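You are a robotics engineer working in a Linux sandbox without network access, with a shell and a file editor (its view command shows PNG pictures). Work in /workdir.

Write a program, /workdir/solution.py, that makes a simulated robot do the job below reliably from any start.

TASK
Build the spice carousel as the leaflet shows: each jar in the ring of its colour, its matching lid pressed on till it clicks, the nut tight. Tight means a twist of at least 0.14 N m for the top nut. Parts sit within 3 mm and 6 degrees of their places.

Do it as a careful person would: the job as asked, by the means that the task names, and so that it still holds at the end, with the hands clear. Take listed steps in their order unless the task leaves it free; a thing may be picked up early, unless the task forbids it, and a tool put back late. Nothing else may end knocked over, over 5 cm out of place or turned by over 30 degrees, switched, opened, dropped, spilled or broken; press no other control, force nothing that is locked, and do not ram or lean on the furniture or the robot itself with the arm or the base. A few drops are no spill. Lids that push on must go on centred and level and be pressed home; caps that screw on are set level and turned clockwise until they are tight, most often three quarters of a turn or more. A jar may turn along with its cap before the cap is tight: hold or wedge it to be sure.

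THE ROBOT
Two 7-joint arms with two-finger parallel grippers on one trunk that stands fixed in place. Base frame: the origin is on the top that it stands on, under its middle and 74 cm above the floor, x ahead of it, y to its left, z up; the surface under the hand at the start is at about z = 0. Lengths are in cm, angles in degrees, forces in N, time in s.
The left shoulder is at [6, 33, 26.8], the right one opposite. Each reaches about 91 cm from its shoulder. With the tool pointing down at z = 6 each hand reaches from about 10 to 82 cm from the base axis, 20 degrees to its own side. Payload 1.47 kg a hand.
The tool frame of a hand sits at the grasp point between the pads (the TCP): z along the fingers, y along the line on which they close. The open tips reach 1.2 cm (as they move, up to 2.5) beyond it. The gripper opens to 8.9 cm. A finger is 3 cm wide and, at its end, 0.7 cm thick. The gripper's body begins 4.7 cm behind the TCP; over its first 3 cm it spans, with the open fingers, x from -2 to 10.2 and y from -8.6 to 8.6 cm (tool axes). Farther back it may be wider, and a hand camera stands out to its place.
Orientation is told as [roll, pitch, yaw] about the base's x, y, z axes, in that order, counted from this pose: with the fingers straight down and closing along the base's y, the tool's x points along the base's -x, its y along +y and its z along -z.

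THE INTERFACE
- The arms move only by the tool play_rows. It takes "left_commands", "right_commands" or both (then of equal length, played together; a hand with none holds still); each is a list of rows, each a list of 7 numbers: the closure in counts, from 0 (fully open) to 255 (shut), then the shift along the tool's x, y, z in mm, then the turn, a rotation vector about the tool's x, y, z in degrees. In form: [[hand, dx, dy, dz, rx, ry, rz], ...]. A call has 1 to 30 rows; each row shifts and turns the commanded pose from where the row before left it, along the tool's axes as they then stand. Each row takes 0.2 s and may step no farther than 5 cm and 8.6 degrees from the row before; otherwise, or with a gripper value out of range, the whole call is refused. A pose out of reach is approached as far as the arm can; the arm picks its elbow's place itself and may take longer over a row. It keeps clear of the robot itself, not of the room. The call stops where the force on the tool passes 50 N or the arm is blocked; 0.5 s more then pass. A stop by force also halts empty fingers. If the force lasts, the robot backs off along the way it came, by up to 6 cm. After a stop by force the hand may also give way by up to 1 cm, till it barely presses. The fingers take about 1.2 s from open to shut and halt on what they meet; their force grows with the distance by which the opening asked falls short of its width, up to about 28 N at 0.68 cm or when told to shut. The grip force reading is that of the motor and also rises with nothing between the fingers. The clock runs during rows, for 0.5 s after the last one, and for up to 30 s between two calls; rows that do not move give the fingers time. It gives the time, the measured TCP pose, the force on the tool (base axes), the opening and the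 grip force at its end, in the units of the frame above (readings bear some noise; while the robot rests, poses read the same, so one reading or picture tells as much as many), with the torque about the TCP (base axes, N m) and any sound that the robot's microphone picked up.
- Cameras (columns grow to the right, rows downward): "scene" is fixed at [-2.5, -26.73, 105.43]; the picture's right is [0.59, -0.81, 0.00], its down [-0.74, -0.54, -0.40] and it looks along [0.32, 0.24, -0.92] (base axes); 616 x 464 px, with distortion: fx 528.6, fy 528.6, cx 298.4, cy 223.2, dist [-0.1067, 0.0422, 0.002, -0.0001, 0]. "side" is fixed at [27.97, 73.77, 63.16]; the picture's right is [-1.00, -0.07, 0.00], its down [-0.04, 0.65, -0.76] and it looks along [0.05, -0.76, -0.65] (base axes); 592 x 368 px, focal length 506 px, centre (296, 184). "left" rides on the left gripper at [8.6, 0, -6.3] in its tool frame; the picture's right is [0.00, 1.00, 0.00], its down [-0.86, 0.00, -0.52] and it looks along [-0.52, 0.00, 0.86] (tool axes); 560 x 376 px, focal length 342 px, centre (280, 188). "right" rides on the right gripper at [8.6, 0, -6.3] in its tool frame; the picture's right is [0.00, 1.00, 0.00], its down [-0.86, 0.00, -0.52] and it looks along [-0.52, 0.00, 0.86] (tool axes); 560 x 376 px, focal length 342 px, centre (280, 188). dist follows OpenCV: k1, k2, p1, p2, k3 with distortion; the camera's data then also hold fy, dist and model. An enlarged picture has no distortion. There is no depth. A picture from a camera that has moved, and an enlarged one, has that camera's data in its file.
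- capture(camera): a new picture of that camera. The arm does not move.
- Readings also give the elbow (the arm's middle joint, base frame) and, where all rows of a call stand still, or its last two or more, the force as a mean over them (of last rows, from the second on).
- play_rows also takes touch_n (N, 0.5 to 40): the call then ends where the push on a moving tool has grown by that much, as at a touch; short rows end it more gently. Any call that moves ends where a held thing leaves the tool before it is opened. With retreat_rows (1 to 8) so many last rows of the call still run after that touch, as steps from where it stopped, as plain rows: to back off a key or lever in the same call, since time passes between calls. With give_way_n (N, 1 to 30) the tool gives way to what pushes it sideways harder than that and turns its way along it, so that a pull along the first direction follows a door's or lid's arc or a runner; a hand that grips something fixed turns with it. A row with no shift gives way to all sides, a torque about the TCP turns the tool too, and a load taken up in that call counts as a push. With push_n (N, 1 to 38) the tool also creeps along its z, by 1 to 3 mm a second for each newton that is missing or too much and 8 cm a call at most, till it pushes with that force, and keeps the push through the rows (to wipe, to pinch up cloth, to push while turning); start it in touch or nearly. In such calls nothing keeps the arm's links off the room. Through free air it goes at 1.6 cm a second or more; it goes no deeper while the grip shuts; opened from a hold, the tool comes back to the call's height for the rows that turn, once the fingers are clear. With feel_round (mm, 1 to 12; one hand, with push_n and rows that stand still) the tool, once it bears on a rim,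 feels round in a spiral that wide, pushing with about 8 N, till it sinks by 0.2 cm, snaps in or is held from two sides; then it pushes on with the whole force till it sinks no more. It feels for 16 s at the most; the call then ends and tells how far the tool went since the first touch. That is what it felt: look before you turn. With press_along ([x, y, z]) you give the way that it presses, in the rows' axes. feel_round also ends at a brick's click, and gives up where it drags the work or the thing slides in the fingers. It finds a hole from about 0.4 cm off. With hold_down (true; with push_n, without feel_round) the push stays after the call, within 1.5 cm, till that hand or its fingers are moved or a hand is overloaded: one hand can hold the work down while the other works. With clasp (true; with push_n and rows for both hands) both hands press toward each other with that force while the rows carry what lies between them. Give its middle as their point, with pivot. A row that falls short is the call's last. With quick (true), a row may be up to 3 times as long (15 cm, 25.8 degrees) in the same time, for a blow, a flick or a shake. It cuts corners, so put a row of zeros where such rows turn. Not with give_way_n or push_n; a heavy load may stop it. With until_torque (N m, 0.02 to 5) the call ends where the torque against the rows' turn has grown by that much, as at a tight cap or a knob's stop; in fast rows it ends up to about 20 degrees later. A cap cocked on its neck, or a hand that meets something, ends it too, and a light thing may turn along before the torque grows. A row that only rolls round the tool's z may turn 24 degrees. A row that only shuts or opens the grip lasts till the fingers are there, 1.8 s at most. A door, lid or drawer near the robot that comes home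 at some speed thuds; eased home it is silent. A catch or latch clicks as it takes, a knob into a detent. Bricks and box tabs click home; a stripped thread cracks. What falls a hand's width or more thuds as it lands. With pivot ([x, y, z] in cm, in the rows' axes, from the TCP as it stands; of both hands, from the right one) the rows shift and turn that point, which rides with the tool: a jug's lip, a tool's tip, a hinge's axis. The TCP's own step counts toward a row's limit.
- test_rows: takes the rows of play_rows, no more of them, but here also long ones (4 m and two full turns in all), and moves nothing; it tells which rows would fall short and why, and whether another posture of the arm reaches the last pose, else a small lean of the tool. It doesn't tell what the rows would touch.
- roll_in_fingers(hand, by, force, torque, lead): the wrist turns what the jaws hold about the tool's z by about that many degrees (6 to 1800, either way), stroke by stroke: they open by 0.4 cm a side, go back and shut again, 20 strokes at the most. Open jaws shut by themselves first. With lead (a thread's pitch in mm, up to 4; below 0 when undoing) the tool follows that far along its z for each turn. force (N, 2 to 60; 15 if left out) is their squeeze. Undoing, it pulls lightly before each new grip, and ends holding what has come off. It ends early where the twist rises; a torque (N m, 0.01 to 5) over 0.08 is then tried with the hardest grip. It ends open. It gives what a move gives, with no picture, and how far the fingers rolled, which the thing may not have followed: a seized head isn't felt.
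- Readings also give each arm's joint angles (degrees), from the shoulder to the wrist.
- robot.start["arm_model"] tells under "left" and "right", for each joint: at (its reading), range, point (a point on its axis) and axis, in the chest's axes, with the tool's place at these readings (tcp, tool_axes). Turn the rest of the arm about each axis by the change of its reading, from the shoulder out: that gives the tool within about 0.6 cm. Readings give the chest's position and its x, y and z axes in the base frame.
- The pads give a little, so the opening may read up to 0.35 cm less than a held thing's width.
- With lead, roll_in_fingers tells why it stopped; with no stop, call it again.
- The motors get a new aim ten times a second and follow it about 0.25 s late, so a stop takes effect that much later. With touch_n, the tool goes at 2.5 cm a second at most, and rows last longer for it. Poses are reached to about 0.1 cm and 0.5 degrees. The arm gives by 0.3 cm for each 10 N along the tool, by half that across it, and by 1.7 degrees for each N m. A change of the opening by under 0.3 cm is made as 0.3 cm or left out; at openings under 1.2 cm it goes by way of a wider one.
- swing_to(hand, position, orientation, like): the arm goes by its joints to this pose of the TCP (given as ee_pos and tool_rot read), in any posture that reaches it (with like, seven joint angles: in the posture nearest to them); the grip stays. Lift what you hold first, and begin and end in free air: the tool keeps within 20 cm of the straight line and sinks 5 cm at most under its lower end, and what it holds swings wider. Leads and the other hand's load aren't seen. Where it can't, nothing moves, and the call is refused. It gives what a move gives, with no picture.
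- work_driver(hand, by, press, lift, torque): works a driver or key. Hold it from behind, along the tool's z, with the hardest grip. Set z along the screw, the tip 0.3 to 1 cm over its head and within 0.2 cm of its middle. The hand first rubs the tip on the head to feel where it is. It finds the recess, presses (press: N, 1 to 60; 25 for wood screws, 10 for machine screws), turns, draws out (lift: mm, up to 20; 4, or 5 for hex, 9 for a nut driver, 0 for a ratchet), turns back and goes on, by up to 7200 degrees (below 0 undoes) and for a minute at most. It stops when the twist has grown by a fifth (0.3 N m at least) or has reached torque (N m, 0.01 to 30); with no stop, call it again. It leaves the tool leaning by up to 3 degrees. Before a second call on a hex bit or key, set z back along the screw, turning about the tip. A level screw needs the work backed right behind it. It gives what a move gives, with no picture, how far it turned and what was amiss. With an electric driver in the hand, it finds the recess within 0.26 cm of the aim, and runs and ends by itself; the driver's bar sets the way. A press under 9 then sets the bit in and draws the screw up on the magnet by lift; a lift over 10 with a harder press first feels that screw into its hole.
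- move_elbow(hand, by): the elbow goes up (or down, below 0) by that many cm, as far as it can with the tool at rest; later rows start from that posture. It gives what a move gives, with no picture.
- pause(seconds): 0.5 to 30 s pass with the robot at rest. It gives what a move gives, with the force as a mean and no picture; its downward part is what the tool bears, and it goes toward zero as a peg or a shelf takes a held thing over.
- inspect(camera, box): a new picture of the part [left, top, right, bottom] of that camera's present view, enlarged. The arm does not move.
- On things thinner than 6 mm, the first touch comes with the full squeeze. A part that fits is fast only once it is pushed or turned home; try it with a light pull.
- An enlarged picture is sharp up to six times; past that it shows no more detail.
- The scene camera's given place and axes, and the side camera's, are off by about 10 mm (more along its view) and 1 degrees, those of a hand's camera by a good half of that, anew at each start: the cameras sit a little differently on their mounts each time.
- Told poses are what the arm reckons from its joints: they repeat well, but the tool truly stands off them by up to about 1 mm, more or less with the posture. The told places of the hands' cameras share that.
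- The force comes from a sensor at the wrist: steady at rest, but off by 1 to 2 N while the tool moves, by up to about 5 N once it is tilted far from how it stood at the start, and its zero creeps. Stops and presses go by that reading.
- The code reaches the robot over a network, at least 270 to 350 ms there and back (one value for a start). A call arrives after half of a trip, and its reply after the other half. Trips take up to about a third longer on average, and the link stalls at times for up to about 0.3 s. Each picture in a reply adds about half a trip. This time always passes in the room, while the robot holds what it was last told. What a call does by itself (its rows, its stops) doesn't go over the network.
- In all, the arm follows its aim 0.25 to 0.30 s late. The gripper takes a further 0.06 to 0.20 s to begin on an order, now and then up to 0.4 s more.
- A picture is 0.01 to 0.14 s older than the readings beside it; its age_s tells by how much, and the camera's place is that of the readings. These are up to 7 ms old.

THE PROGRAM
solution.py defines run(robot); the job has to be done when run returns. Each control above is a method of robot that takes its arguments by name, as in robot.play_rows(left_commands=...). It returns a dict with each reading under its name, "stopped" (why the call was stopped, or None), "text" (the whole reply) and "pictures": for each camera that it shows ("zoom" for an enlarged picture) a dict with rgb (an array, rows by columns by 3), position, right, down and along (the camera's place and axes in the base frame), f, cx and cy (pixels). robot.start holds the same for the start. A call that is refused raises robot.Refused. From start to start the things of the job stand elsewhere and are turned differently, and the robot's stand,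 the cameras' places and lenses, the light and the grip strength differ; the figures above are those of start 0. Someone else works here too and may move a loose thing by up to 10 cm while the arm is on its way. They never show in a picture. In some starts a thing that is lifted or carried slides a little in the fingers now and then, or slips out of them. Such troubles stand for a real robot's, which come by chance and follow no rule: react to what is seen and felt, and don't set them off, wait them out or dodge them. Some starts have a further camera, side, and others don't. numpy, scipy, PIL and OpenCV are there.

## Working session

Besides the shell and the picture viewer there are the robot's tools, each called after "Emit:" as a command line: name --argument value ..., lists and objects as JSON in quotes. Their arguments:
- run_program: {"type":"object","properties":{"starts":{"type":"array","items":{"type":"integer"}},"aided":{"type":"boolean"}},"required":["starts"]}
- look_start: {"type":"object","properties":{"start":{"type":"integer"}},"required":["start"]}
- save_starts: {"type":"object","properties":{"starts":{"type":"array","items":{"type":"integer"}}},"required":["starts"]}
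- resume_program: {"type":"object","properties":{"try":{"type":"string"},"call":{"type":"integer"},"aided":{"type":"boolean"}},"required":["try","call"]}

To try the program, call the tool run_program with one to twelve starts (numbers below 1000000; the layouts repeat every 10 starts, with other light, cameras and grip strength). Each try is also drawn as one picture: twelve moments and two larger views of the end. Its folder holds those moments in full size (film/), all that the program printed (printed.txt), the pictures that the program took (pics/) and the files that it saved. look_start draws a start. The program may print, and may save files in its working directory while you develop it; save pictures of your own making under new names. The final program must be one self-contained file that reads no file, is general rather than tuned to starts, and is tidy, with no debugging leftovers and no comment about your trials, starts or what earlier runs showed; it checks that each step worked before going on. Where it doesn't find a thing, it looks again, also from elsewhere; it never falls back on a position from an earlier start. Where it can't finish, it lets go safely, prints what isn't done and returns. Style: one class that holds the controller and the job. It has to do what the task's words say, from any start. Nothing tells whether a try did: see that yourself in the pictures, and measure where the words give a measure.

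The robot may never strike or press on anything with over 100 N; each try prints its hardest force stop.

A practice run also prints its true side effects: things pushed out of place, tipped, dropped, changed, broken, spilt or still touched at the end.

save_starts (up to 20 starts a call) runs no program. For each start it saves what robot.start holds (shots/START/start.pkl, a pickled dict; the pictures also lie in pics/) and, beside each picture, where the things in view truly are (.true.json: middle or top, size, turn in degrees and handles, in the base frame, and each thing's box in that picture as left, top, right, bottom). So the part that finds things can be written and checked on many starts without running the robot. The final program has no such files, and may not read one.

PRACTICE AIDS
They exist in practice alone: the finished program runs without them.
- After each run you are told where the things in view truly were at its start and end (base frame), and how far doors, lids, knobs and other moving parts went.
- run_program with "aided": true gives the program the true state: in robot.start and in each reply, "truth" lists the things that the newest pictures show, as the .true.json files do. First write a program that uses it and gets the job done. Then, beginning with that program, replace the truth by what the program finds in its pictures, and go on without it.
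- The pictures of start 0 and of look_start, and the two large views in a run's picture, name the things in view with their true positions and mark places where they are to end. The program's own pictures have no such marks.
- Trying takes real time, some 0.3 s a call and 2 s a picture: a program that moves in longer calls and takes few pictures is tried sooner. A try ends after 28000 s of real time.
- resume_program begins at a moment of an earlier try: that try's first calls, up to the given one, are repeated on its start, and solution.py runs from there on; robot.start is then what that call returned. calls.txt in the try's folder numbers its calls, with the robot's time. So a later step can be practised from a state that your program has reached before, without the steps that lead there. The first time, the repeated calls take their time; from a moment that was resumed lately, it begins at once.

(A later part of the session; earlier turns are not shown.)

```bash
cd /workdir && cat src/p4_job.py | head -420
```

```text
    # ------------------------------------------------------------------ keeping track of things

    def survey(self):
        """Looks over the table with both hands, calibrates their cameras and takes stock."""
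        views = []
        for hand, looks in SURVEY.items():
            self.use(hand)
            for look in looks:
                try:
                    self.travel(viewpoint(*look))
                except RuntimeError as trouble:
                    print('Looking from short of a viewpoint:', trouble)
                views.append(self.look())
        found = [found for view in views for kind in KINDS for found in self.detect(view, kind)]
        self.calibrate(found)
        self.things = {}
        self.take_stock(found)
        self.leaflet = max([45.] + [t.pos[0] + girth(t) + .5 for t in self.things.values()])
        self.map_trays(views)
        for thing in self.things.values():
            thing.pos[2] = self.floor(thing.pos)
        self.fit(list(self.things.values()), (.19, .12, .1), calibrate=True)
        note('survey', self)  #D

    def lose(self, thing):
        self.last_seen[thing.name] = footing(self.things.pop(thing.name))

    def views_of(self, place, turns=(140, 220)):
        """Views of a place from several sides, with the nearer hand unless the working one holds something."""
        if not self.held:
            self.use(min(SIDE, key=lambda hand: abs(apart(place, SHOULDER[hand]) - 30) - 8 * (hand == self.hand)))
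            self.set_fingers(WIDEST)
        arounds = list(range(60, 280, 40))
        for wanted in turns:
            for around in sorted(arounds, key=lambda a: abs(a - wanted)):
                arounds.remove(around)
                pose = viewpoint(place, 37, bearing(SHOULDER[self.hand], place) + SIDE[self.hand] * around, 10)
                if apart(pose, SHOULDER[self.hand]) > 20 and pose[1] > WALL + 14 and self.can_reach(pose):
                    self.travel(pose)
                    yield self.without_held(self.look())
                    break

    def find(self, name):
        """The thing of this name. If it isn't known, looks round where it was and then all over the table."""
        if name in self.things:
            return self.things[name]
        kind, near, found, every_view = name.split()[-1], self.last_seen.get(name, np.array([30., 0., 0.])), [], []
        places = sorted((np.array([x, y, 0.]) for x in (15, 30, 44) for y in range(-45, 46, 18)), key=lambda p: apart(p, near))
        for place in [near] + places:
            views = list(self.views_of(place))
            every_view += views
            found += [f for view in views for f in self.detect(view, kind)]
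            self.take_stock(found, least_match=.47)
            if name not in self.things and kind + ' across' in GRIPS and len(views) > 1:
                self.take_fallen(name, views, place)
            if name in self.things:
                note('found', self, self.things[name])  #D
                return self.things[name]
        # Something else may have been taken for it, so all loose things are named afresh.
        for thing in self.movable():
            self.lose(thing)
        self.take_stock([f for view in every_view for other in KINDS for f in self.detect(view, other)], least_match=.47)
        if name not in self.things:
            raise LookupError(f'the {name} is nowhere to be seen')
        return self.things[name]

    def sight(self, thing):
        """Checks from close by that a loose thing and its neighbours are where they were, and refines its place."""
        view, known = self.look(), thing.pos
        finds = self.detect(view, thing.kind, known, (1.5, 1.5), known[2]) if upright(thing) else []
        thing.views = thing.views[-1:] + [view]
        match = self.best_fit(thing, [(found.pos, thing.rot) for found in finds])
        note('sight', self, thing, match, known, [round(float(f.score), 2) for f in finds])  #D
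        near = [t for t in self.movable() if t is not thing and apart(t.pos, known) < 16 and view.pose[2] > 20]
        gone = [t for t in near if self.shows(view, t) is False]
        if match < (.35 if not upright(thing) else .45 if finds else .65) or apart(thing.pos, known) > 1.:
            gone.append(thing)
        for other in gone:
            self.lose(other)
        if gone:
            raise RuntimeError(f'the {gone[-1].name} is not where it was')
        if thing.kind == 'lid' and upright(thing) and self.upturn(thing):
            raise RuntimeError(f'the {thing.name} is upside down')
        if apart(thing.pos, known) > .5:
            raise RuntimeError(f'the {thing.name} has been moved')

    def review(self, place):
        """After a surprise, looks again at the carousel and at the loose things round a place."""
        self.find_carousel()
        views = list(self.views_of(place))
        for thing in self.movable():
            verdicts = [self.shows(view, thing) for view in views if apart(thing.pos, place) < 25]
            if False in verdicts and True not in verdicts:
                log('  review lost', thing.name)  #D
                self.lose(thing)

    def movable(self):
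        return [t for t in self.things.values() if t.state == 'loose' and t.kind != 'foot']

    def base(self):
        """The part that the carousel's places are counted from."""
        table = self.things.get('turntable')
        return table if table and table.state == 'fitted' else self.things['foot']

    def riders(self, thing):
        if thing.state != 'fitted' or thing is not self.base():
            return []
        return [t for t in self.things.values() if t.state == 'fitted' and t is not thing]

    def seat(self, thing):
        """A part's home in the base's axes."""
        aside = RING_PITCH * unit(self.rings[thing.colour]) if thing.colour else 0.
        return aside + (SEATS[thing.kind].home - SEATS[self.base().kind].home) * UP

    def spin(self, table, view):
        """How the turntable is turned, by where the view shows the rings' colours."""
        yaws, circle, score = np.arange(0, 360, 1.5), unit(np.arange(0, 360, 15)), 0
        for colour, angle in self.rings.items():
            middles = table.pos + RING_PITCH * unit(yaws + angle) + 1.8 * UP
            pixels = project(view, middles[:, None] + np.multiply.outer([2.43, 3.], circle)[:, None])
            on, off = ramp(colour_gap(sample(view.lab, pixels), colour), 1.2, .6)
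            score += ((on - off) * sample(view.clear, pixels).min(0)).sum(1)
        return yaws[np.argmax(score)]

    def sight_carousel(self, view, fresh, place=None):
        """Fits the carousel to a view, and to the ones before unless it may have stirred; tells whether it is there."""
        base = self.base()
        before = dict(vars(base))
        base.views = ([] if fresh else base.views[-3:]) + [view]
        if fresh:
            base.pos = np.r_[(base.pos if place is None else place)[:2], SEATS[base.kind].home]
            base.rot = turn(self.spin(base, view) * UP) if base.kind == 'turntable' else np.eye(3)
        match = self.fit([base])
        note('carousel', self, base, match, before['pos'])  #D
        if match < .35:
            vars(base).update(before)
            return False
        for rider in self.riders(base):
            rider.pos, rider.rot = base.pos + base.rot @ self.seat(rider), base.rot
        return True

    def find_carousel(self):
        """Measures where the carousel stands from two sides, wherever it has got to; returns the last view."""
        base, seen = self.base(), False
        for view in self.views_of(base.pos, (140, 220, 100, 260, 180)):
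            if seen and self.sight_carousel(view, fresh=False):
                return view
            finds = self.detect(view, base.kind, base.pos, (13, 13), SEATS[base.kind].home)
            seen = any(self.sight_carousel(view, True, place) for place in [found.pos for found in finds[:2]] + [base.pos])
        raise RuntimeError('the carousel is not to be seen')

    def without_held(self, view):
        for solid in SHAPES[self.held.kind].solids if self.held else ():
            self.blank(view, hull(self.held.pos, self.held.rot, solid, .12))
        return view

    def sight_held(self):
        """Measures how the held thing sits in the fingers, where it may have slid or swung; returns the view."""
        thing, view = self.held, self.look()
        before = thing.offset, thing.attitude  #D
        thing.views, pos, rot = [view], thing.pos, thing.rot
        pads = view.pose[:3] + GRIPS[thing.kind].lead * thing.frame[:, 2]
        # The nut's fluted outline tells little of its distance, so it is sought only straight up and down.
        asides = (0,) if thing.kind == 'nut' else (0, .5, -.5)
        slides = [z * UP + x * unit(view.pose[5]) for x in asides for z in (0, -.35, .35, -.7, -1.1, -1.5, -2., -2.5)]
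        thing.match = self.best_fit(thing, [(pos + slide, rot) for slide in slides[1:]])
        if thing.match < .62:
            swings = [turn(angle * thing.frame[:, 1]) for angle in (12, -12, 25, -25)]
            swung = [(pads + swing @ (pos - pads) + slide, swing @ rot) for swing, slide in product(swings, slides)]
            thing.match = self.best_fit(thing, swung)
        if thing.match < .45:
            thing.pos, thing.rot = pos, rot
        thing.offset, thing.attitude = (thing.pos - view.pose[:3]) @ thing.frame, thing.frame.T @ thing.rot
        note('held', self, thing, thing.match, before)  #D
        return self.without_held(view)

    # ------------------------------------------------------------------ picking up and putting down

    def grasps(self, thing):
        """The ways to take a loose thing. Those cost more that leave it to be set down and taken again."""
        kind, but, stances = thing.kind, (thing.name,), []
        rises = (0., .35, .7) if kind == 'lid' or lying(thing) else (0.,)
        if not lying(thing):
            tilts = GRIPS[kind].tilts if upright(thing) else (-33, 57)
            for stance in (s for hand in SIDE for s in self.stances(hand, kind, footing(thing), tilts, but, rises)):
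                stance.cost += 4 * (upright(thing) and not self.suits(kind, stance.hand, stance.tilt))
                stances.append(Record(at=None, **vars(stance)))
            return stances
        heading = bearing(np.zeros(3), thing.rot[:, 2])
        for hand, (name, yaw) in product(SIDE, ((kind + ' across', heading), (kind + ' lengthwise', heading + 90))):
            for at in GRIPS[name].at if name in GRIPS else ():
                for stance in self.stances(hand, name, footing(thing, at), GRIPS[name].tilts, but, rises):
                    if abs(wrap(stance.yaw - yaw, 180)) <= 2.5:
                        stance.cost += 4 * (not rightable(thing.rot[:, 2] @ axes_of(stance.pose))) + (at < length(thing) * .55)
                        stances.append(Record(at=at, **vars(stance)))
        return stances

    def pick(self, thing):
        """Takes hold of a loose thing; returns the tilt of the tool."""
        stance = self.choose(self.grasps(thing), thing)
        grip = GRIPS[stance.grip]
        log('PICK', thing.name, self.hand, stance.grip, stance.at, stance.tilt, round(stance.yaw), 'rise', stance.rise, 'cost %.1f' % stance.cost, thing.pos.round(2))  #D

        def grasp():
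            return grasp_pose(stance.grip, footing(thing, stance.at) + stance.rise * UP, stance.tilt, stance.yaw)

        self.set_fingers(grip.opening)
        thing.views, above = [], viewpoint(footing(thing), 34, stance.yaw, 0)
        low = min(footing(thing)[2] + 11.3, grasp()[2] + 9.)
        high = max(CRUISE, low + 5)
        grazing = stance.tilt < 0 and (thing.kind == 'washer' or not upright(thing))
        self.travel(above if grazing and self.can_reach(above) else backed(grasp(), high))
        self.sight(thing)
        self.move(backed(grasp(), high))
        self.guarded(backed(grasp(), low + 1))
        self.sight(thing)
        if not self.move(backed(grasp(), low), grasp(), step=.5, touch_n=4):
            if self.pose()[2] > grasp()[2] + .45:
                self.snags.append(grasp())
                raise RuntimeError(f'the fingers met something beside the {thing.name}')
            self.shift(.3 * UP)
        self.set_fingers(0.)
        if not -.4 < self.reading('opening') - grip.width < .2:
            self.snags.append(grasp())
            self.set_fingers(grip.opening)
            raise RuntimeError(f'the fingers missed the {thing.name}')
        pose, self.last_seen[thing.name] = self.pose(), footing(thing)
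        self.held, thing.state, thing.grip, thing.frame = thing, 'held', stance.grip, axes_of(pose)
        thing.offset, thing.attitude = (thing.pos - pose[:3]) @ thing.frame, thing.frame.T @ thing.rot
        thing.offset[1] = -length(thing) / 2 * thing.attitude[1, 2]
        return stance.tilt

    def lift(self):
        self.shift(1.5 * UP, step=.8)
        if apart(self.held.pos, SHOULDER[self.hand]) < 18:
            self.withdraw()

    def threaded(self):
        """Whether the held part is the nut and has caught its thread, as a light pull tells."""
        on_rod = self.held.kind == 'nut' and self.held.pos[2] > SEATS['nut'].home - 1
        return on_rod and not self.shift(1.2 * UP, step=.15, touch_n=5)

    def suits(self, kind, hand, tilt):
        """Whether a part held like this can go straight to its place."""
        farthest = apart(self.base().pos, SHOULDER[hand]) + RING_PITCH * (kind in ('jar', 'lid'))
        return farthest < 69 and (kind == 'sleeve' or tilt == GRIPS[kind].tilts[0])

    def release(self, thing, state='loose'):
        self.held, thing.state, thing.frame, thing.views = None, state, np.eye(3), []
        self.set_fingers(GRIPS[thing.grip].opening)

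    def free_spots(self, thing):
        """A few level places with room round them that both hands can reach, with their costs."""
        if thing.kind == 'turntable':
            yield self.last_seen[thing.name], 0.
            return
        spots = np.array([(x, y, 0.) for x in np.arange(16, 45, 1.5) for y in np.arange(-40, 41, 1.5)])
        taken = self.cylinders((thing.name,)) + [(*self.base().pos[:2], 12.)] + [(*s[:2], 18.) for s in SHOULDER.values()]
        taken += [(*snag[:2], 1.) for snag in self.snags]
        room = np.min([apart(spots, c) - c[2] for c in taken] + [abs(self.inside(spots)) + 1], axis=0)
        room -= girth(thing) + (0 if rightable(thing.attitude[:, 2]) else 3)
        stretch = {hand: apart(spots, shoulder) for hand, shoulder in SHOULDER.items()}
        costs = 6 * ramp(room, 6, 1) ** 2 + 20 * (room < 1.5)
        costs += np.maximum(*stretch.values()) / 30 + 30 * ramp(stretch[self.hand], 58, 72)
        for _ in range(6):
            best = np.argmin(costs)
            yield spots[best] + self.floor(spots[best]) * UP, costs[best]
            costs += 100 * (apart(spots, spots[best]) < 6)

    def choose_spot(self, grip, tilt, heading=None):
        """The best free place and yaw for putting the held thing down. One that will lie, at a heading counted from
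        the yaw, needs room to be righted."""
        thing, stances = self.held, []
        for spot, cost in self.free_spots(thing):
            hands = () if heading is None else SIDE
            rights = [s for hand in hands for s in self.stances(hand, thing.kind + ' across', spot, (-30,), ())]
            for stance in self.stances(self.hand, grip, spot, (tilt,), (), (0., .7)):
                afterwards = [s.cost for s in rights if abs(wrap(s.yaw + 180 - stance.yaw - heading)) <= 2.5]
                stance.cost += cost + min(afterwards, default=9)
                stances.append(stance)
        stance = self.choose(stances, thing)
        log('  spot', stance.pos, round(tilt), round(stance.yaw), 'cost %.1f' % stance.cost)  #D
        return stance.pos, stance.yaw

    def set_down(self):
        """Stands the held thing upright on the table or, where the wrist can't turn it so far, lays it on its side."""
        thing, axis = self.held, self.held.attitude[:, 2]
        tilt, stand = righting_tilt(axis), rightable(axis) or thing.kind + ' across' not in GRIPS
        tilt = np.clip(self.pose()[4] if tilt is None else tilt if stand else tilt - np.copysign(90, tilt), -34, 65)
        if stand:
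            spot, yaw = self.choose_spot(thing.kind, tilt)
        else:
            spot, yaw = self.choose_spot(thing.grip, tilt, bearing(np.zeros(3), axes_of(np.r_[0, 0, 0, 0, tilt, 0]) @ axis))

        def pose(height):
            if stand:
                return self.carry_pose(spot + height * UP, tilt, yaw)
            middle = np.r_[spot + (height + girth(thing)) * UP, 0, tilt, yaw]
            return middle - np.r_[axes_of(middle) @ (thing.offset + length(thing) / 2 * axis), 0, 0, 0]

        self.travel(np.r_[pose(0.)[:2], self.cruise(thing.kind), pose(0.)[3:]])
        if stand:
            self.guarded(pose(10.))
            self.sight_held()
        self.guarded(pose(1.2), touch=4)
        self.shift(-2.4 * UP, step=.15, touch_n=3)
        self.release(thing)
        if stand:
            thing.pos, thing.rot = np.r_[thing.pos[:2], spot[2]], turn(bearing(np.zeros(3), thing.rot[:, 0]) * UP)
        self.withdraw()

    # ------------------------------------------------------------------ the steps

    def target(self, thing, height):
        """Where a part's underside has to be at a height on its way home."""
        if thing.kind == 'lid':
            below = self.things[thing.colour + ' jar']
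            return np.r_[(below.pos + 7.5 * below.rot[:, 2])[:2], height]
        base = self.base()
        entry = self.seat(thing) + (SEATS[thing.kind].entry - SEATS[thing.kind].home) * UP
        return np.r_[(base.pos + base.rot @ entry)[:2], height]

    def aim(self, thing, fresh):
        """Looks at the held part and at its place; tells whether that is where it was."""
        view = self.sight_held()
        if thing.match < .45 or not fresh and thing.rot[2, 2] < .985:
            raise RuntimeError(f'the {thing.name} has shifted in the fingers')
        if thing.kind != 'turntable' and not self.sight_carousel(view, fresh):
            return False
        if thing.kind == 'lid' and not fresh:
            jar = self.things[thing.colour + ' jar']
            jar.views, known = self.base().views, jar.pos
            jar.rot = jar.rot @ turn(self.holes(jar) * UP)
            match = self.fit([jar])
            note('jar', self, jar, match, known)  #D
            if match < .3 or apart(jar.pos, known) > .8:
                self.lose(jar)
                raise RuntimeError(f'the {jar.name} is out of its ring')
        return True

    def holes(self, jar):
        """How a jar's pattern of holes is turned."""
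        bearings = np.arange(0, 360, 10)
        points = jar.pos + (HOLE_PITCH * unit(bearings) + 8.05 * UP) @ jar.rot.T
        shade = sum(sample(view.clear, pixels) * (light.mean() - light) for view in jar.views
                    for pixels in [project(view, points)] for light in [sample(view.lab, pixels)[:, 0]])
        return np.angle(shade @ np.exp(6j * np.radians(bearings)), deg=True) / 6

    def bring(self, thing, tilt):
        """Carries the held part to just over its place."""
        kind, seat = thing.kind, SEATS[thing.kind]
        but = [t.name for t in self.things.values() if (t.colour == thing.colour if thing.colour else t.state == 'fitted')]
        for _ in range(4):
            planned = self.target(thing, seat.rest)
            yaw = self.choose(self.stances(self.hand, kind, planned, (tilt,), but), thing).yaw
            log('BRING', thing.name, tilt, round(yaw), planned.round(2))  #D
            self.travel(self.carry_pose(self.target(thing, self.cruise(kind) - GRIPS[kind].height), tilt, yaw))
            if not self.aim(thing, fresh=True):
                self.find_carousel()
            elif apart(self.target(thing, seat.rest), planned) < .5:
                self.guarded(self.carry_pose(self.target(thing, seat.peek), tilt, yaw))
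                if self.aim(thing, fresh=False):
                    pose = self.carry_pose(self.target(thing, seat.entry + .5), tilt, yaw)
                    self.guarded(pose)
                    self.move(pose)
                    return
        raise RuntimeError(f'the place of the {thing.name} could not be made out')

    def lower(self, thing):
        """Lowers the held part till it rests. Where it catches, it feels for the way in."""
        seat, hanging, push = SEATS[thing.kind], self.reading('ft_force')[2], 4
        self.clicked = False
        for _ in range(8):
            entering = thing.pos[2] > seat.entry - 1.5
            depth = min(thing.pos[2] - seat.rest + 1.2, 3.3 if entering else 20.)
            arrived = self.shift(-depth * UP, step=.15 if entering else .5, touch_n=push)
            touched = not arrived or self.reading('ft_force')[2] > hanging + 3
            log('  lower', touched, thing.pos.round(2), (self.reading('ft_force') - hanging * UP).round(1))  #D
            if touched and thing.pos[2] > seat.rest + seat.play and thing.colour:
                self.sight_held()
            level = thing.pos[2]
            if level < seat.rest - .8:
                break
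            if touched and (level < seat.rest + seat.play or self.threaded()):
                return
            if touched and level < seat.entry - 2.5:
                push += 3
            elif touched:
                self.play(np.zeros((3, 6)), push_n=8, feel_round=5, press_along=(-UP @ thing.frame).tolist())
                log('  feel', thing.pos.round(2))  #D
                if self.clicked and thing.kind == 'lid':
                    return
                if thing.pos[2] > level - .2:
                    break
        raise RuntimeError(f'the {thing.name} would not go into its place')

    def roll(self, by, **options):
        reply = self.call('roll_in_fingers', hand=self.hand, by=by, force=20, lead=np.copysign(1.25, by), **options)
        return max(abs(reply['fingers rolled']), 90)

    def tighten(self, nut):
        """Screws the nut down from the top of the thread, some six turns. If it jams or never bites, it comes off again."""
        self.held, turned, tight = None, 0., False
        while turned < 3300 and not tight:
            turned += self.roll(720, torque=.2)
            tight = 'torque asked for' in self.state['text']
        log('  nut', turned, self.pose().round(2))  #D
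        if tight and turned > 1500:
            self.release(nut, 'fitted')
            return
        while turned > -720:
            turned -= self.roll(-720)
            if 'come off' in self.state['text']:
                self.held = nut
                self.set_fingers(0.)
                raise RuntimeError('the nut did not run down its thread')
        self.release(nut)
        raise RuntimeError('the nut would neither tighten nor come off')

    def press(self, lid):
```

```bash
cd /workdir && sed -n 420,600p src/p4_job.py; cat src/p2_motion.py
```

```text
    def press(self, lid):
        """Presses the lid on till it clicks: first as it is held, then harder with the shut fingertips."""
        if not self.clicked:
            self.play(np.zeros((10, 6)), push_n=28)
            log('  press', 28, self.clicked, lid.pos.round(2), self.reading('ft_force'))  #D
        self.release(lid)
        lid.pos = self.target(lid, SEATS['lid'].rest)
        if not self.clicked:
            self.withdraw()
            self.set_fingers(0.)
            self.guarded(np.r_[lid.pos + (length(lid) + tip_depth(0.) + 1.2) * UP, 0, 0, self.pose()[5]])
            if self.shift(-2 * UP, step=.15, touch_n=3):
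                self.lose(lid)
                raise RuntimeError(f'the {lid.name} is not on its jar')
            for force in (30, 38):
                if not self.clicked:
                    self.play(np.zeros((10, 6)), push_n=force)
                    log('  press', force, self.clicked, self.pose()[:3].round(2), self.reading('ft_force'))  #D
            if not self.clicked:
                self.shift(-1.8 * UP, step=.1, touch_n=40)
                log('  press', 45, self.clicked, self.pose()[:3].round(2), self.reading('ft_force'))  #D
            self.shift(6 * UP, step=1.)
            self.set_fingers(GRIPS['lid'].opening)
        if not self.clicked:
            raise RuntimeError(f'the {lid.name} did not click')
        lid.state = 'fitted'

    def check(self, thing):
        """Makes sure by sight that a part sits in its place."""
        view = self.look()
        if thing.kind == 'washer' or not (self.sight_carousel(view, fresh=True) and self.shows(view, thing)):
            if self.shows(self.find_carousel(), thing) is False:
                self.lose(thing)
                raise RuntimeError(f'the {thing.name} is not in its place')

    def deliver(self, thing, tilt):
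        """Takes the held part to its place. If it slips out right over that, it is looked for there first."""
        try:
            self.bring(thing, tilt)
            self.lower(thing)
        except RuntimeError:
            if self.held or apart(thing.pos, self.target(thing, 0.)) > 1.5:
                raise
            thing.pos, thing.rot = self.target(thing, SEATS[thing.kind].rest), np.eye(3)
            self.things[thing.name] = thing
            if thing.kind in ('nut', 'jar', 'lid'):
                raise

    def install(self, thing):
        """Fetches a part and fits it; or else it clears the way for that, or stands the part where it can be taken better."""
        obstacle = self.in_the_way(thing)
        tilt = self.pick(obstacle or thing)
        if not self.threaded():
            self.lift()
            if obstacle or not upright(thing) or not self.suits(thing.kind, self.hand, tilt):
                self.set_down()
                return
            self.deliver(thing, tilt)
        if thing.kind == 'nut':
            self.tighten(thing)
        elif thing.kind == 'lid':
            self.press(thing)
        else:
            self.release(thing, 'fitted')
        self.things['foot'].state = 'fitted'
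        self.move(backed(self.pose(), max(CRUISE, self.pose()[2] + 4)))
        self.check(thing)

    def in_the_way(self, thing):
        """What stands where the turntable is to go, or the nearest neighbour of a part that can hardly be got at."""
        if thing.kind == 'turntable':
            place, reach = self.base().pos, 11.5
        elif all(stance.cost > 14 for stance in self.grasps(thing)):
            place, reach = footing(thing), 9.
        else:
            return None
        others = [t for t in self.movable() if t is not thing and t.kind != 'turntable']
        near = [t for t in others if apart(footing(t), place) < reach + girth(t)]
        return min(filter(self.grasps, near), key=lambda t: apart(footing(t), place), default=None)

    def recover(self):
        """Brings the hand clear and empty after a step went wrong."""
        for _ in range(4):
            try:
                if self.held and self.held.pos[2] < 17 and apart(self.held.pos, self.base().pos) < 3:
                    self.shift(.4 * UP)
                    if not self.shift((18 - self.held.pos[2]) * UP, step=.5, touch_n=7):
                        self.release(self.held)
                if self.held:
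                    self.set_down()
                self.withdraw()
                return
            except RuntimeError as trouble:
                print(f'Not clear yet, as {trouble}.')
                log('TROUBLE2', trouble)  #D
                with suppress(RuntimeError):
                    self.park()

    def fitted(self, name):
        return name in self.things and self.things[name].state == 'fitted'

    def next_part(self, tries):
        """The first part that is missing and still worth a try. Without a jar, the other jars and lids can go on."""
        for name in ORDER:
            if not self.fitted(name) and (not name.endswith('lid') or self.fitted(name[:-3] + 'jar')):
                if tries[name] > 0:
                    return name
                if name in SHAPES:
                    break
        return None

    def assemble(self):
        """Fits one part after the other. Where a step goes wrong, it looks round and tries again."""
        tries, doubts = dict.fromkeys(ORDER, 24), []
        while name := self.next_part(tries):
            name = next((other for other in ORDER if other not in self.things and tries[other] > 0), name)
            tries[name] -= 1
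            try:
                if name not in self.things:
                    self.find(name)
                elif doubts:
                    self.review(doubts.pop())
                else:
                    self.install(self.things[name])
            except LookupError as trouble:
                print(f'Leaving it out, as {trouble}.')
                tries[name] = 0
            except RuntimeError as trouble:
                print(f'Trying again, as {trouble}.')
                log('TROUBLE', trouble)  #D
                doubts = [self.pose()[:3]]
                self.recover()
                if self.held:
                    raise

    def finish(self):
        """Lets go of what is held and takes the hand out of the way."""
        self.recover()
        try:
            if self.held:
                self.shift(-self.pose()[2] * UP, step=.5, touch_n=4)
                self.release(self.held)
                self.withdraw()
            self.park()
        except RuntimeError as trouble:
            print(f'The hand stays where it is, as {trouble}.')

    def run(self):
        try:
            self.survey()
            self.find('foot')
            self.find('turntable')
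            self.read_rings()
            self.find_carousel()
            self.assemble()
        except (RuntimeError, LookupError) as trouble:
            print(f'Giving up, as {trouble}.')
        self.finish()
        missing = [name for name in ORDER if not self.fitted(name)]
        print(f'Not done: {", ".join(missing)}.' if missing else 'The carousel is built.')


def run(robot):
    Carousel(robot).run()
class Carousel:
    """The controller and the job. One hand works at a time; a step that goes wrong raises RuntimeError."""

    def __init__(self, robot):
        self.robot, self.state = robot, robot.start
        self.hand, self.held = 'right', None
        self.closure = dict.fromkeys(SIDE, 0)
        self.mount = {hand: np.zeros(7) for hand in SIDE}
        self.things, self.last_seen, self.rings = {}, {}, {}
        self.snags, self.clicked = [], False
        self.trays, self.leaflet = None, None

    # ------------------------------------------------------------------ moving

    def reading(self, name):
        return np.array(self.state[f'{self.hand}_{name}'], float)

    def pose(self):
        """The working hand's pose, with the yaw counted on through the wrist's whole range."""
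        pose = np.r_[self.reading('ee_pos'), self.reading('tool_rot')]
        rough = bearing(SHOULDER[self.hand], pose) + SIDE[self.hand] * (self.reading('joint angles')[6] + 160)
        pose[5] = rough + wrap(pose[5] - rough)
        return pose

    def call(self, control, **arguments):
        """Runs a control, listens for a click and keeps track of the held thing."""
        try:
            self.state = getattr(self.robot, control)(**arguments)
        except self.robot.Refused as refusal:
            raise RuntimeError(f'{control} was refused: {refusal}') from refusal
        self.clicked |= 'snap' in self.state['text']
        thing = self.held
        if thing:
            pose = self.pose()
            thing.frame = axes_of(pose)
            thing.pos, thing.rot = pose[:3] + thing.frame @ thing.offset, thing.frame @ thing.attitude
            if 'left the tool' in self.state['text'] or self.reading('opening') < GRIPS[thing.grip].width - 1.:
                self.release(thing)
                self.lose(thing)
                raise RuntimeError(f'the {thing.name} slipped out of the fingers')
        return self.state

    def play(self, steps, **options):
        rows = [[self.closure[self.hand], *map(float, step)] for step in steps]
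        return self.call('play_rows', **{self.hand + '_commands': rows}, **options)

    def set_fingers(self, opening):
        self.closure[self.hand] = round(255 * (1 - opening / WIDEST))
        self.play(np.zeros((1, 6)))

    def steps(self, poses, step):
        """Rows through poses. They bend round the robot's stands, and a jar or lid round the rod."""
        keep_out = [(SHOULDER[self.hand], 24.), (np.zeros(3), 20.)]
        if self.held and self.held.colour:
            keep_out.append((self.base().pos, 7.))
        path, t = [self.pose()], np.linspace(0, 1, 101)
        for goal in poses:
            line, along = path[-1] + np.outer(t, goal - path[-1]), unit(bearing(path[-1], goal))
            across = np.cross(UP, along)
            for centre, radius in keep_out:
                radius, aside = min(radius, *apart(line[[0, -1]], centre)), (line[:, :3] - centre) @ across
                needed = np.sqrt((radius ** 2 - ((line[:, :3] - centre) @ along) ** 2).clip(0))
                line[:, :3] += np.outer((needed - abs(aside)).clip(0), np.copysign(1, aside[50]) * across)
            swing = bearing(SHOULDER[self.hand], line)
            line[:, 5] += swing - swing[0] - t * (swing[-1] - swing[0])
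            shifts = np.linalg.norm(np.diff(line[:, :3], axis=0), axis=1)
            turns = np.degrees(np.linalg.norm(np.diff(axes_of(line), axis=0), axis=(1, 2))) / np.sqrt(2)
            rows = np.r_[0., np.cumsum(np.maximum(shifts, turns / 1.8) / step + 1e-9)]
            marks = np.linspace(0, rows[-1], int(rows[-1]) + 2)[1:]
            path += list(np.transpose([np.interp(marks, rows, column) for column in line.T]))
        path = np.array(path)
        axes = axes_of(path)
        return np.c_[10 * np.einsum('ni,nij->nj', np.diff(path[:, :3], axis=0), axes[:-1]),
                     Rotation.from_matrix(axes[:-1].transpose(0, 2, 1) @ axes[1:]).as_rotvec(degrees=True)]

    def move(self, *poses, step=None, **options):
        """Moves through poses. With touch_n, it returns False where the move ended short."""
        steps = self.steps(poses, step or (GRIPS[self.held.kind].step if self.held else 4.5))
        for first in range(0, len(steps), 30):
            stopped = self.play(steps[first:first + 30], **options)['stopped']
            if stopped or 'out of reach' in self.state['text'] and np.linalg.norm(self.pose()[:3] - poses[-1][:3]) > .5:
                if options:
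                    return False
                raise RuntimeError(stopped or 'a pose was out of reach')
        return True

    def shift(self, by, **options):
        return self.move(self.pose() + np.r_[by, 0, 0, 0], **options)

    def route(self, goal):
        """The way to a pose over all that stands on the table."""
        start, level = self.pose(), self.cruise(self.held.kind if self.held else None)
        return [np.r_[pose[:2], level, pose[3:]] for pose in (start, goal) if pose[2] < level - .5] + [goal]

    @staticmethod
    def cruise(kind):
        return CRUISE if kind in (None, 'jar') else max(CRUISE, GRIPS[kind].height + 19.5)

    def travel(self, goal):
        self.move(*self.route(goal))

    def can_reach(self, *poses):
        rows = [[self.closure[self.hand], *map(float, step)] for step in self.steps(self.route(poses[0]) + list(poses[1:]), 15.)]
        try:
            return 'fall short' not in self.robot.test_rows(**{self.hand + '_commands': rows})['text']
        except self.robot.Refused:
            return False

    def withdraw(self):
        """Draws the hand back along its fingers, up to the cruising height."""
        if self.pose()[2] < CRUISE - .5:
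            self.move(backed(self.pose(), CRUISE))

    def guarded(self, pose, touch=5):
        """Goes down to a pose, and stops where the hand or its load meets something."""
        if not self.move(pose, step=.5, touch_n=touch):
            self.snags.append(pose)
            raise RuntimeError('the hand met something on its way down')

    def twisted(self):
        return not self.held and abs(self.reading('joint angles')[2]) > 70

    def untwist(self):
        """Takes a twisted or cramped arm by its joints to a good posture, over the middle of the table."""
        goal = CENTRE[self.hand] + self.held_tilt()
        if self.can_reach(goal):
            self.travel(goal)
        else:
            self.shift(max(goal[2] - self.pose()[2], 1.) * UP, touch_n=10)
        with suppress(self.robot.Refused):
            self.state = self.robot.swing_to(hand=self.hand, position=goal[:3].tolist(), orientation=goal[3:].tolist(),
                                             like=POSTURE)

    def held_tilt(self):
        return np.array([0., 0., 0., 0., self.pose()[4] if self.held else 0., 0.])

    def park(self):
        goal = PARK[self.hand] + self.held_tilt()
        if self.twisted() or not self.can_reach(goal):
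            self.untwist()
        self.travel(goal)

    def use(self, hand):
        if hand != self.hand:
            self.park()
            self.hand = hand

    # ------------------------------------------------------------------ choosing how to hold

    def inside(self, points):
        """How far points lie inside (above 0) or outside a tray."""
        return sample(self.trays, (points[..., :2] - MAP_CORNER) / MAP_CELL)

    def floor(self, pos):
        return FLOOR if self.trays is None else TRAY_FLOOR * (self.inside(pos) > 0)

    def room(self, poses, points, pos, but):
        """For poses that differ in yaw alone, the least gap between points in the tool's axes and what stands round pos."""
        world = poses[:, None, :3] + points @ axes_of(poses).transpose(0, 2, 1)
        height, low = world[0, :, 2], np.argsort(world[0, :, 2])[:200]
        # The leaflet leans back from just behind the farthest thing.
        gap = np.minimum(self.leaflet + .55 * height - world[..., 0], world[..., 1] - WALL).min(1)
        # A tray's rim is shunned but rules nothing out, since the map is rough and the fingers come down gently.
        rim = np.maximum(np.sign(self.inside(pos)) * self.inside(world[:, low]) - .35, height[low] - TRAY_RIM).min(1)
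        gap = np.minimum(gap, np.maximum(rim, .2 + .03 * rim))
        rings = [(*t.pos[:2], 10.9, t.pos[2], t.pos[2] + 1.8) for t in self.things.values()
                 if t.kind == 'turntable' and t.state != 'held' and t.name not in but]
        spread = apart(world[0], pos)
        for x, y, radius, bottom, top in self.cylinders(but) + STANDS + rings:
            beyond = np.maximum(bottom - height, height - top)
            near = (beyond < 1.3) & (abs(spread - apart(pos, (x, y))) < radius + 1.3)
            beside = np.hypot(world[:, near, 0] - x, world[:, near, 1] - y) - radius
            gap = np.minimum(gap, np.maximum(beside, beyond[near]).min(1, initial=9.))
        return gap

    def stances(self, hand, kind, pos, tilts, but, rises=(0.,)):
        """The ways for a hand to hold a thing standing at pos, with their costs. A rise is a grip so much higher up."""
        grip, shoulder, found = GRIPS[kind], SHOULDER[hand], []
        gripper, around = gripper_points(grip.opening), np.arange(20, 296, 5)
        swept = np.vstack([gripper - back * UP for back in (0, 2, 5, 9)])
        yaws = bearing(shoulder, pos) + SIDE[hand] * around
        for tilt, rise in product(tilts, rises):
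            poses = np.array([grasp_pose(kind, pos + rise * UP, tilt, yaw) for yaw in yaws])
            room = self.room(poses, swept, pos, but)
            wrists = np.array([poses[:, :3] - back * axes_of(poses)[:, :, 2] for back in (25, 45)])
            wrist = np.linalg.norm(wrists[0] - shoulder, axis=1)
            cost = 3 * ramp(room, 1.2, .1) ** 2 + 4 * ramp(room, .4, .1) + abs(tilt) / 30 + 2 * rise
            cost += ramp(wrist, 24, 17) + 4 * ramp(wrist, 19.7, 17.5) + 2 * ramp(wrist, 55, 72)
            cost += 2 * ramp(-SIDE[hand] * pos[1], 0, 25)
            cost += 3 * ramp(apart(wrists, (0, 0)).min(0), 18, 11) + 4 * ramp(wrists[..., 0].min(0), 8, -2)
            cost += 6 * ramp(apart(wrists, SHOULDER[OTHER[hand]]).min(0), 26, 18) + 9 * ramp(wrists[..., 1].min(0) - WALL, 12, 2)
            forearm = [wrists[0] + share * (shoulder - wrists[0]) for share in (0., .2, .4)]
            cost += 12 * ramp(wrists[0, :, 2], 23, 20) * ramp(apart(forearm, self.base().pos).min(0), 18, 11)
            cost += .5 * ramp(abs(around - 157), 100, 140) + ramp(apart(pos, shoulder), 17, 11) * abs(around - 180) / 30
            cost += abs(yaws - self.pose()[5]) / 500 if hand == self.hand else .6
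            for snag in self.snags:
                cost += 3 * (apart(snag, pos) < 2) * (abs(snag[4] - tilt) < 5) * ramp(abs(wrap(yaws - snag[5], 180)), 50, 20)
            found += [Record(cost=cost[k], hand=hand, grip=kind, pos=pos, pose=poses[k], tilt=tilt, yaw=yaws[k], rise=rise)
                      for k in np.flatnonzero((room > .1) & (wrist > 16.5) & (wrist < 72))]
        return found

    def choose(self, stances, thing):
        """The best of the stances that the arm can reach; its hand becomes the working one."""
        if self.twisted():
            self.untwist()
        for tests in (6, 24):
            costs = np.array([stance.cost for stance in stances])
            for _ in range(min(len(stances), tests)):
                best = stances[np.argmin(costs)]
                self.use(best.hand)
                away = backed(best.pose, CRUISE)
                over = np.r_[best.pose[:2], self.cruise(thing.kind), best.pose[3:]]
                if self.can_reach(over if self.held else away, best.pose, away):
                    return best
                alike = [(s.hand, s.tilt) == (best.hand, best.tilt) and apart(s.pos, best.pos) < 1 for s in stances]
                costs += np.multiply(alike, [1 + 50 * (abs(s.yaw - best.yaw) < 12) for s in stances])
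            self.park()
        raise RuntimeError(f'there is no room or reach for the {thing.name}')

    def carry_pose(self, pos, tilt, yaw):
        """The pose that stands the held thing upright at pos."""
        axes = axes_of(np.r_[pos, 0, tilt, yaw])
        axis = axes @ self.held.attitude[:, 2]
        lean = min(np.degrees(np.arccos(axis[2].clip(-1, 1))), 35.)
        axes = turn(lean * unit(bearing(np.zeros(3), axis) - 90)) @ axes
        angles = Rotation.from_matrix(axes @ np.diag([-1., 1., -1.])).as_euler('xyz', degrees=True)
        return np.r_[pos - axes @ self.held.offset, angles[:2], yaw + wrap(angles[2] - yaw)]
```

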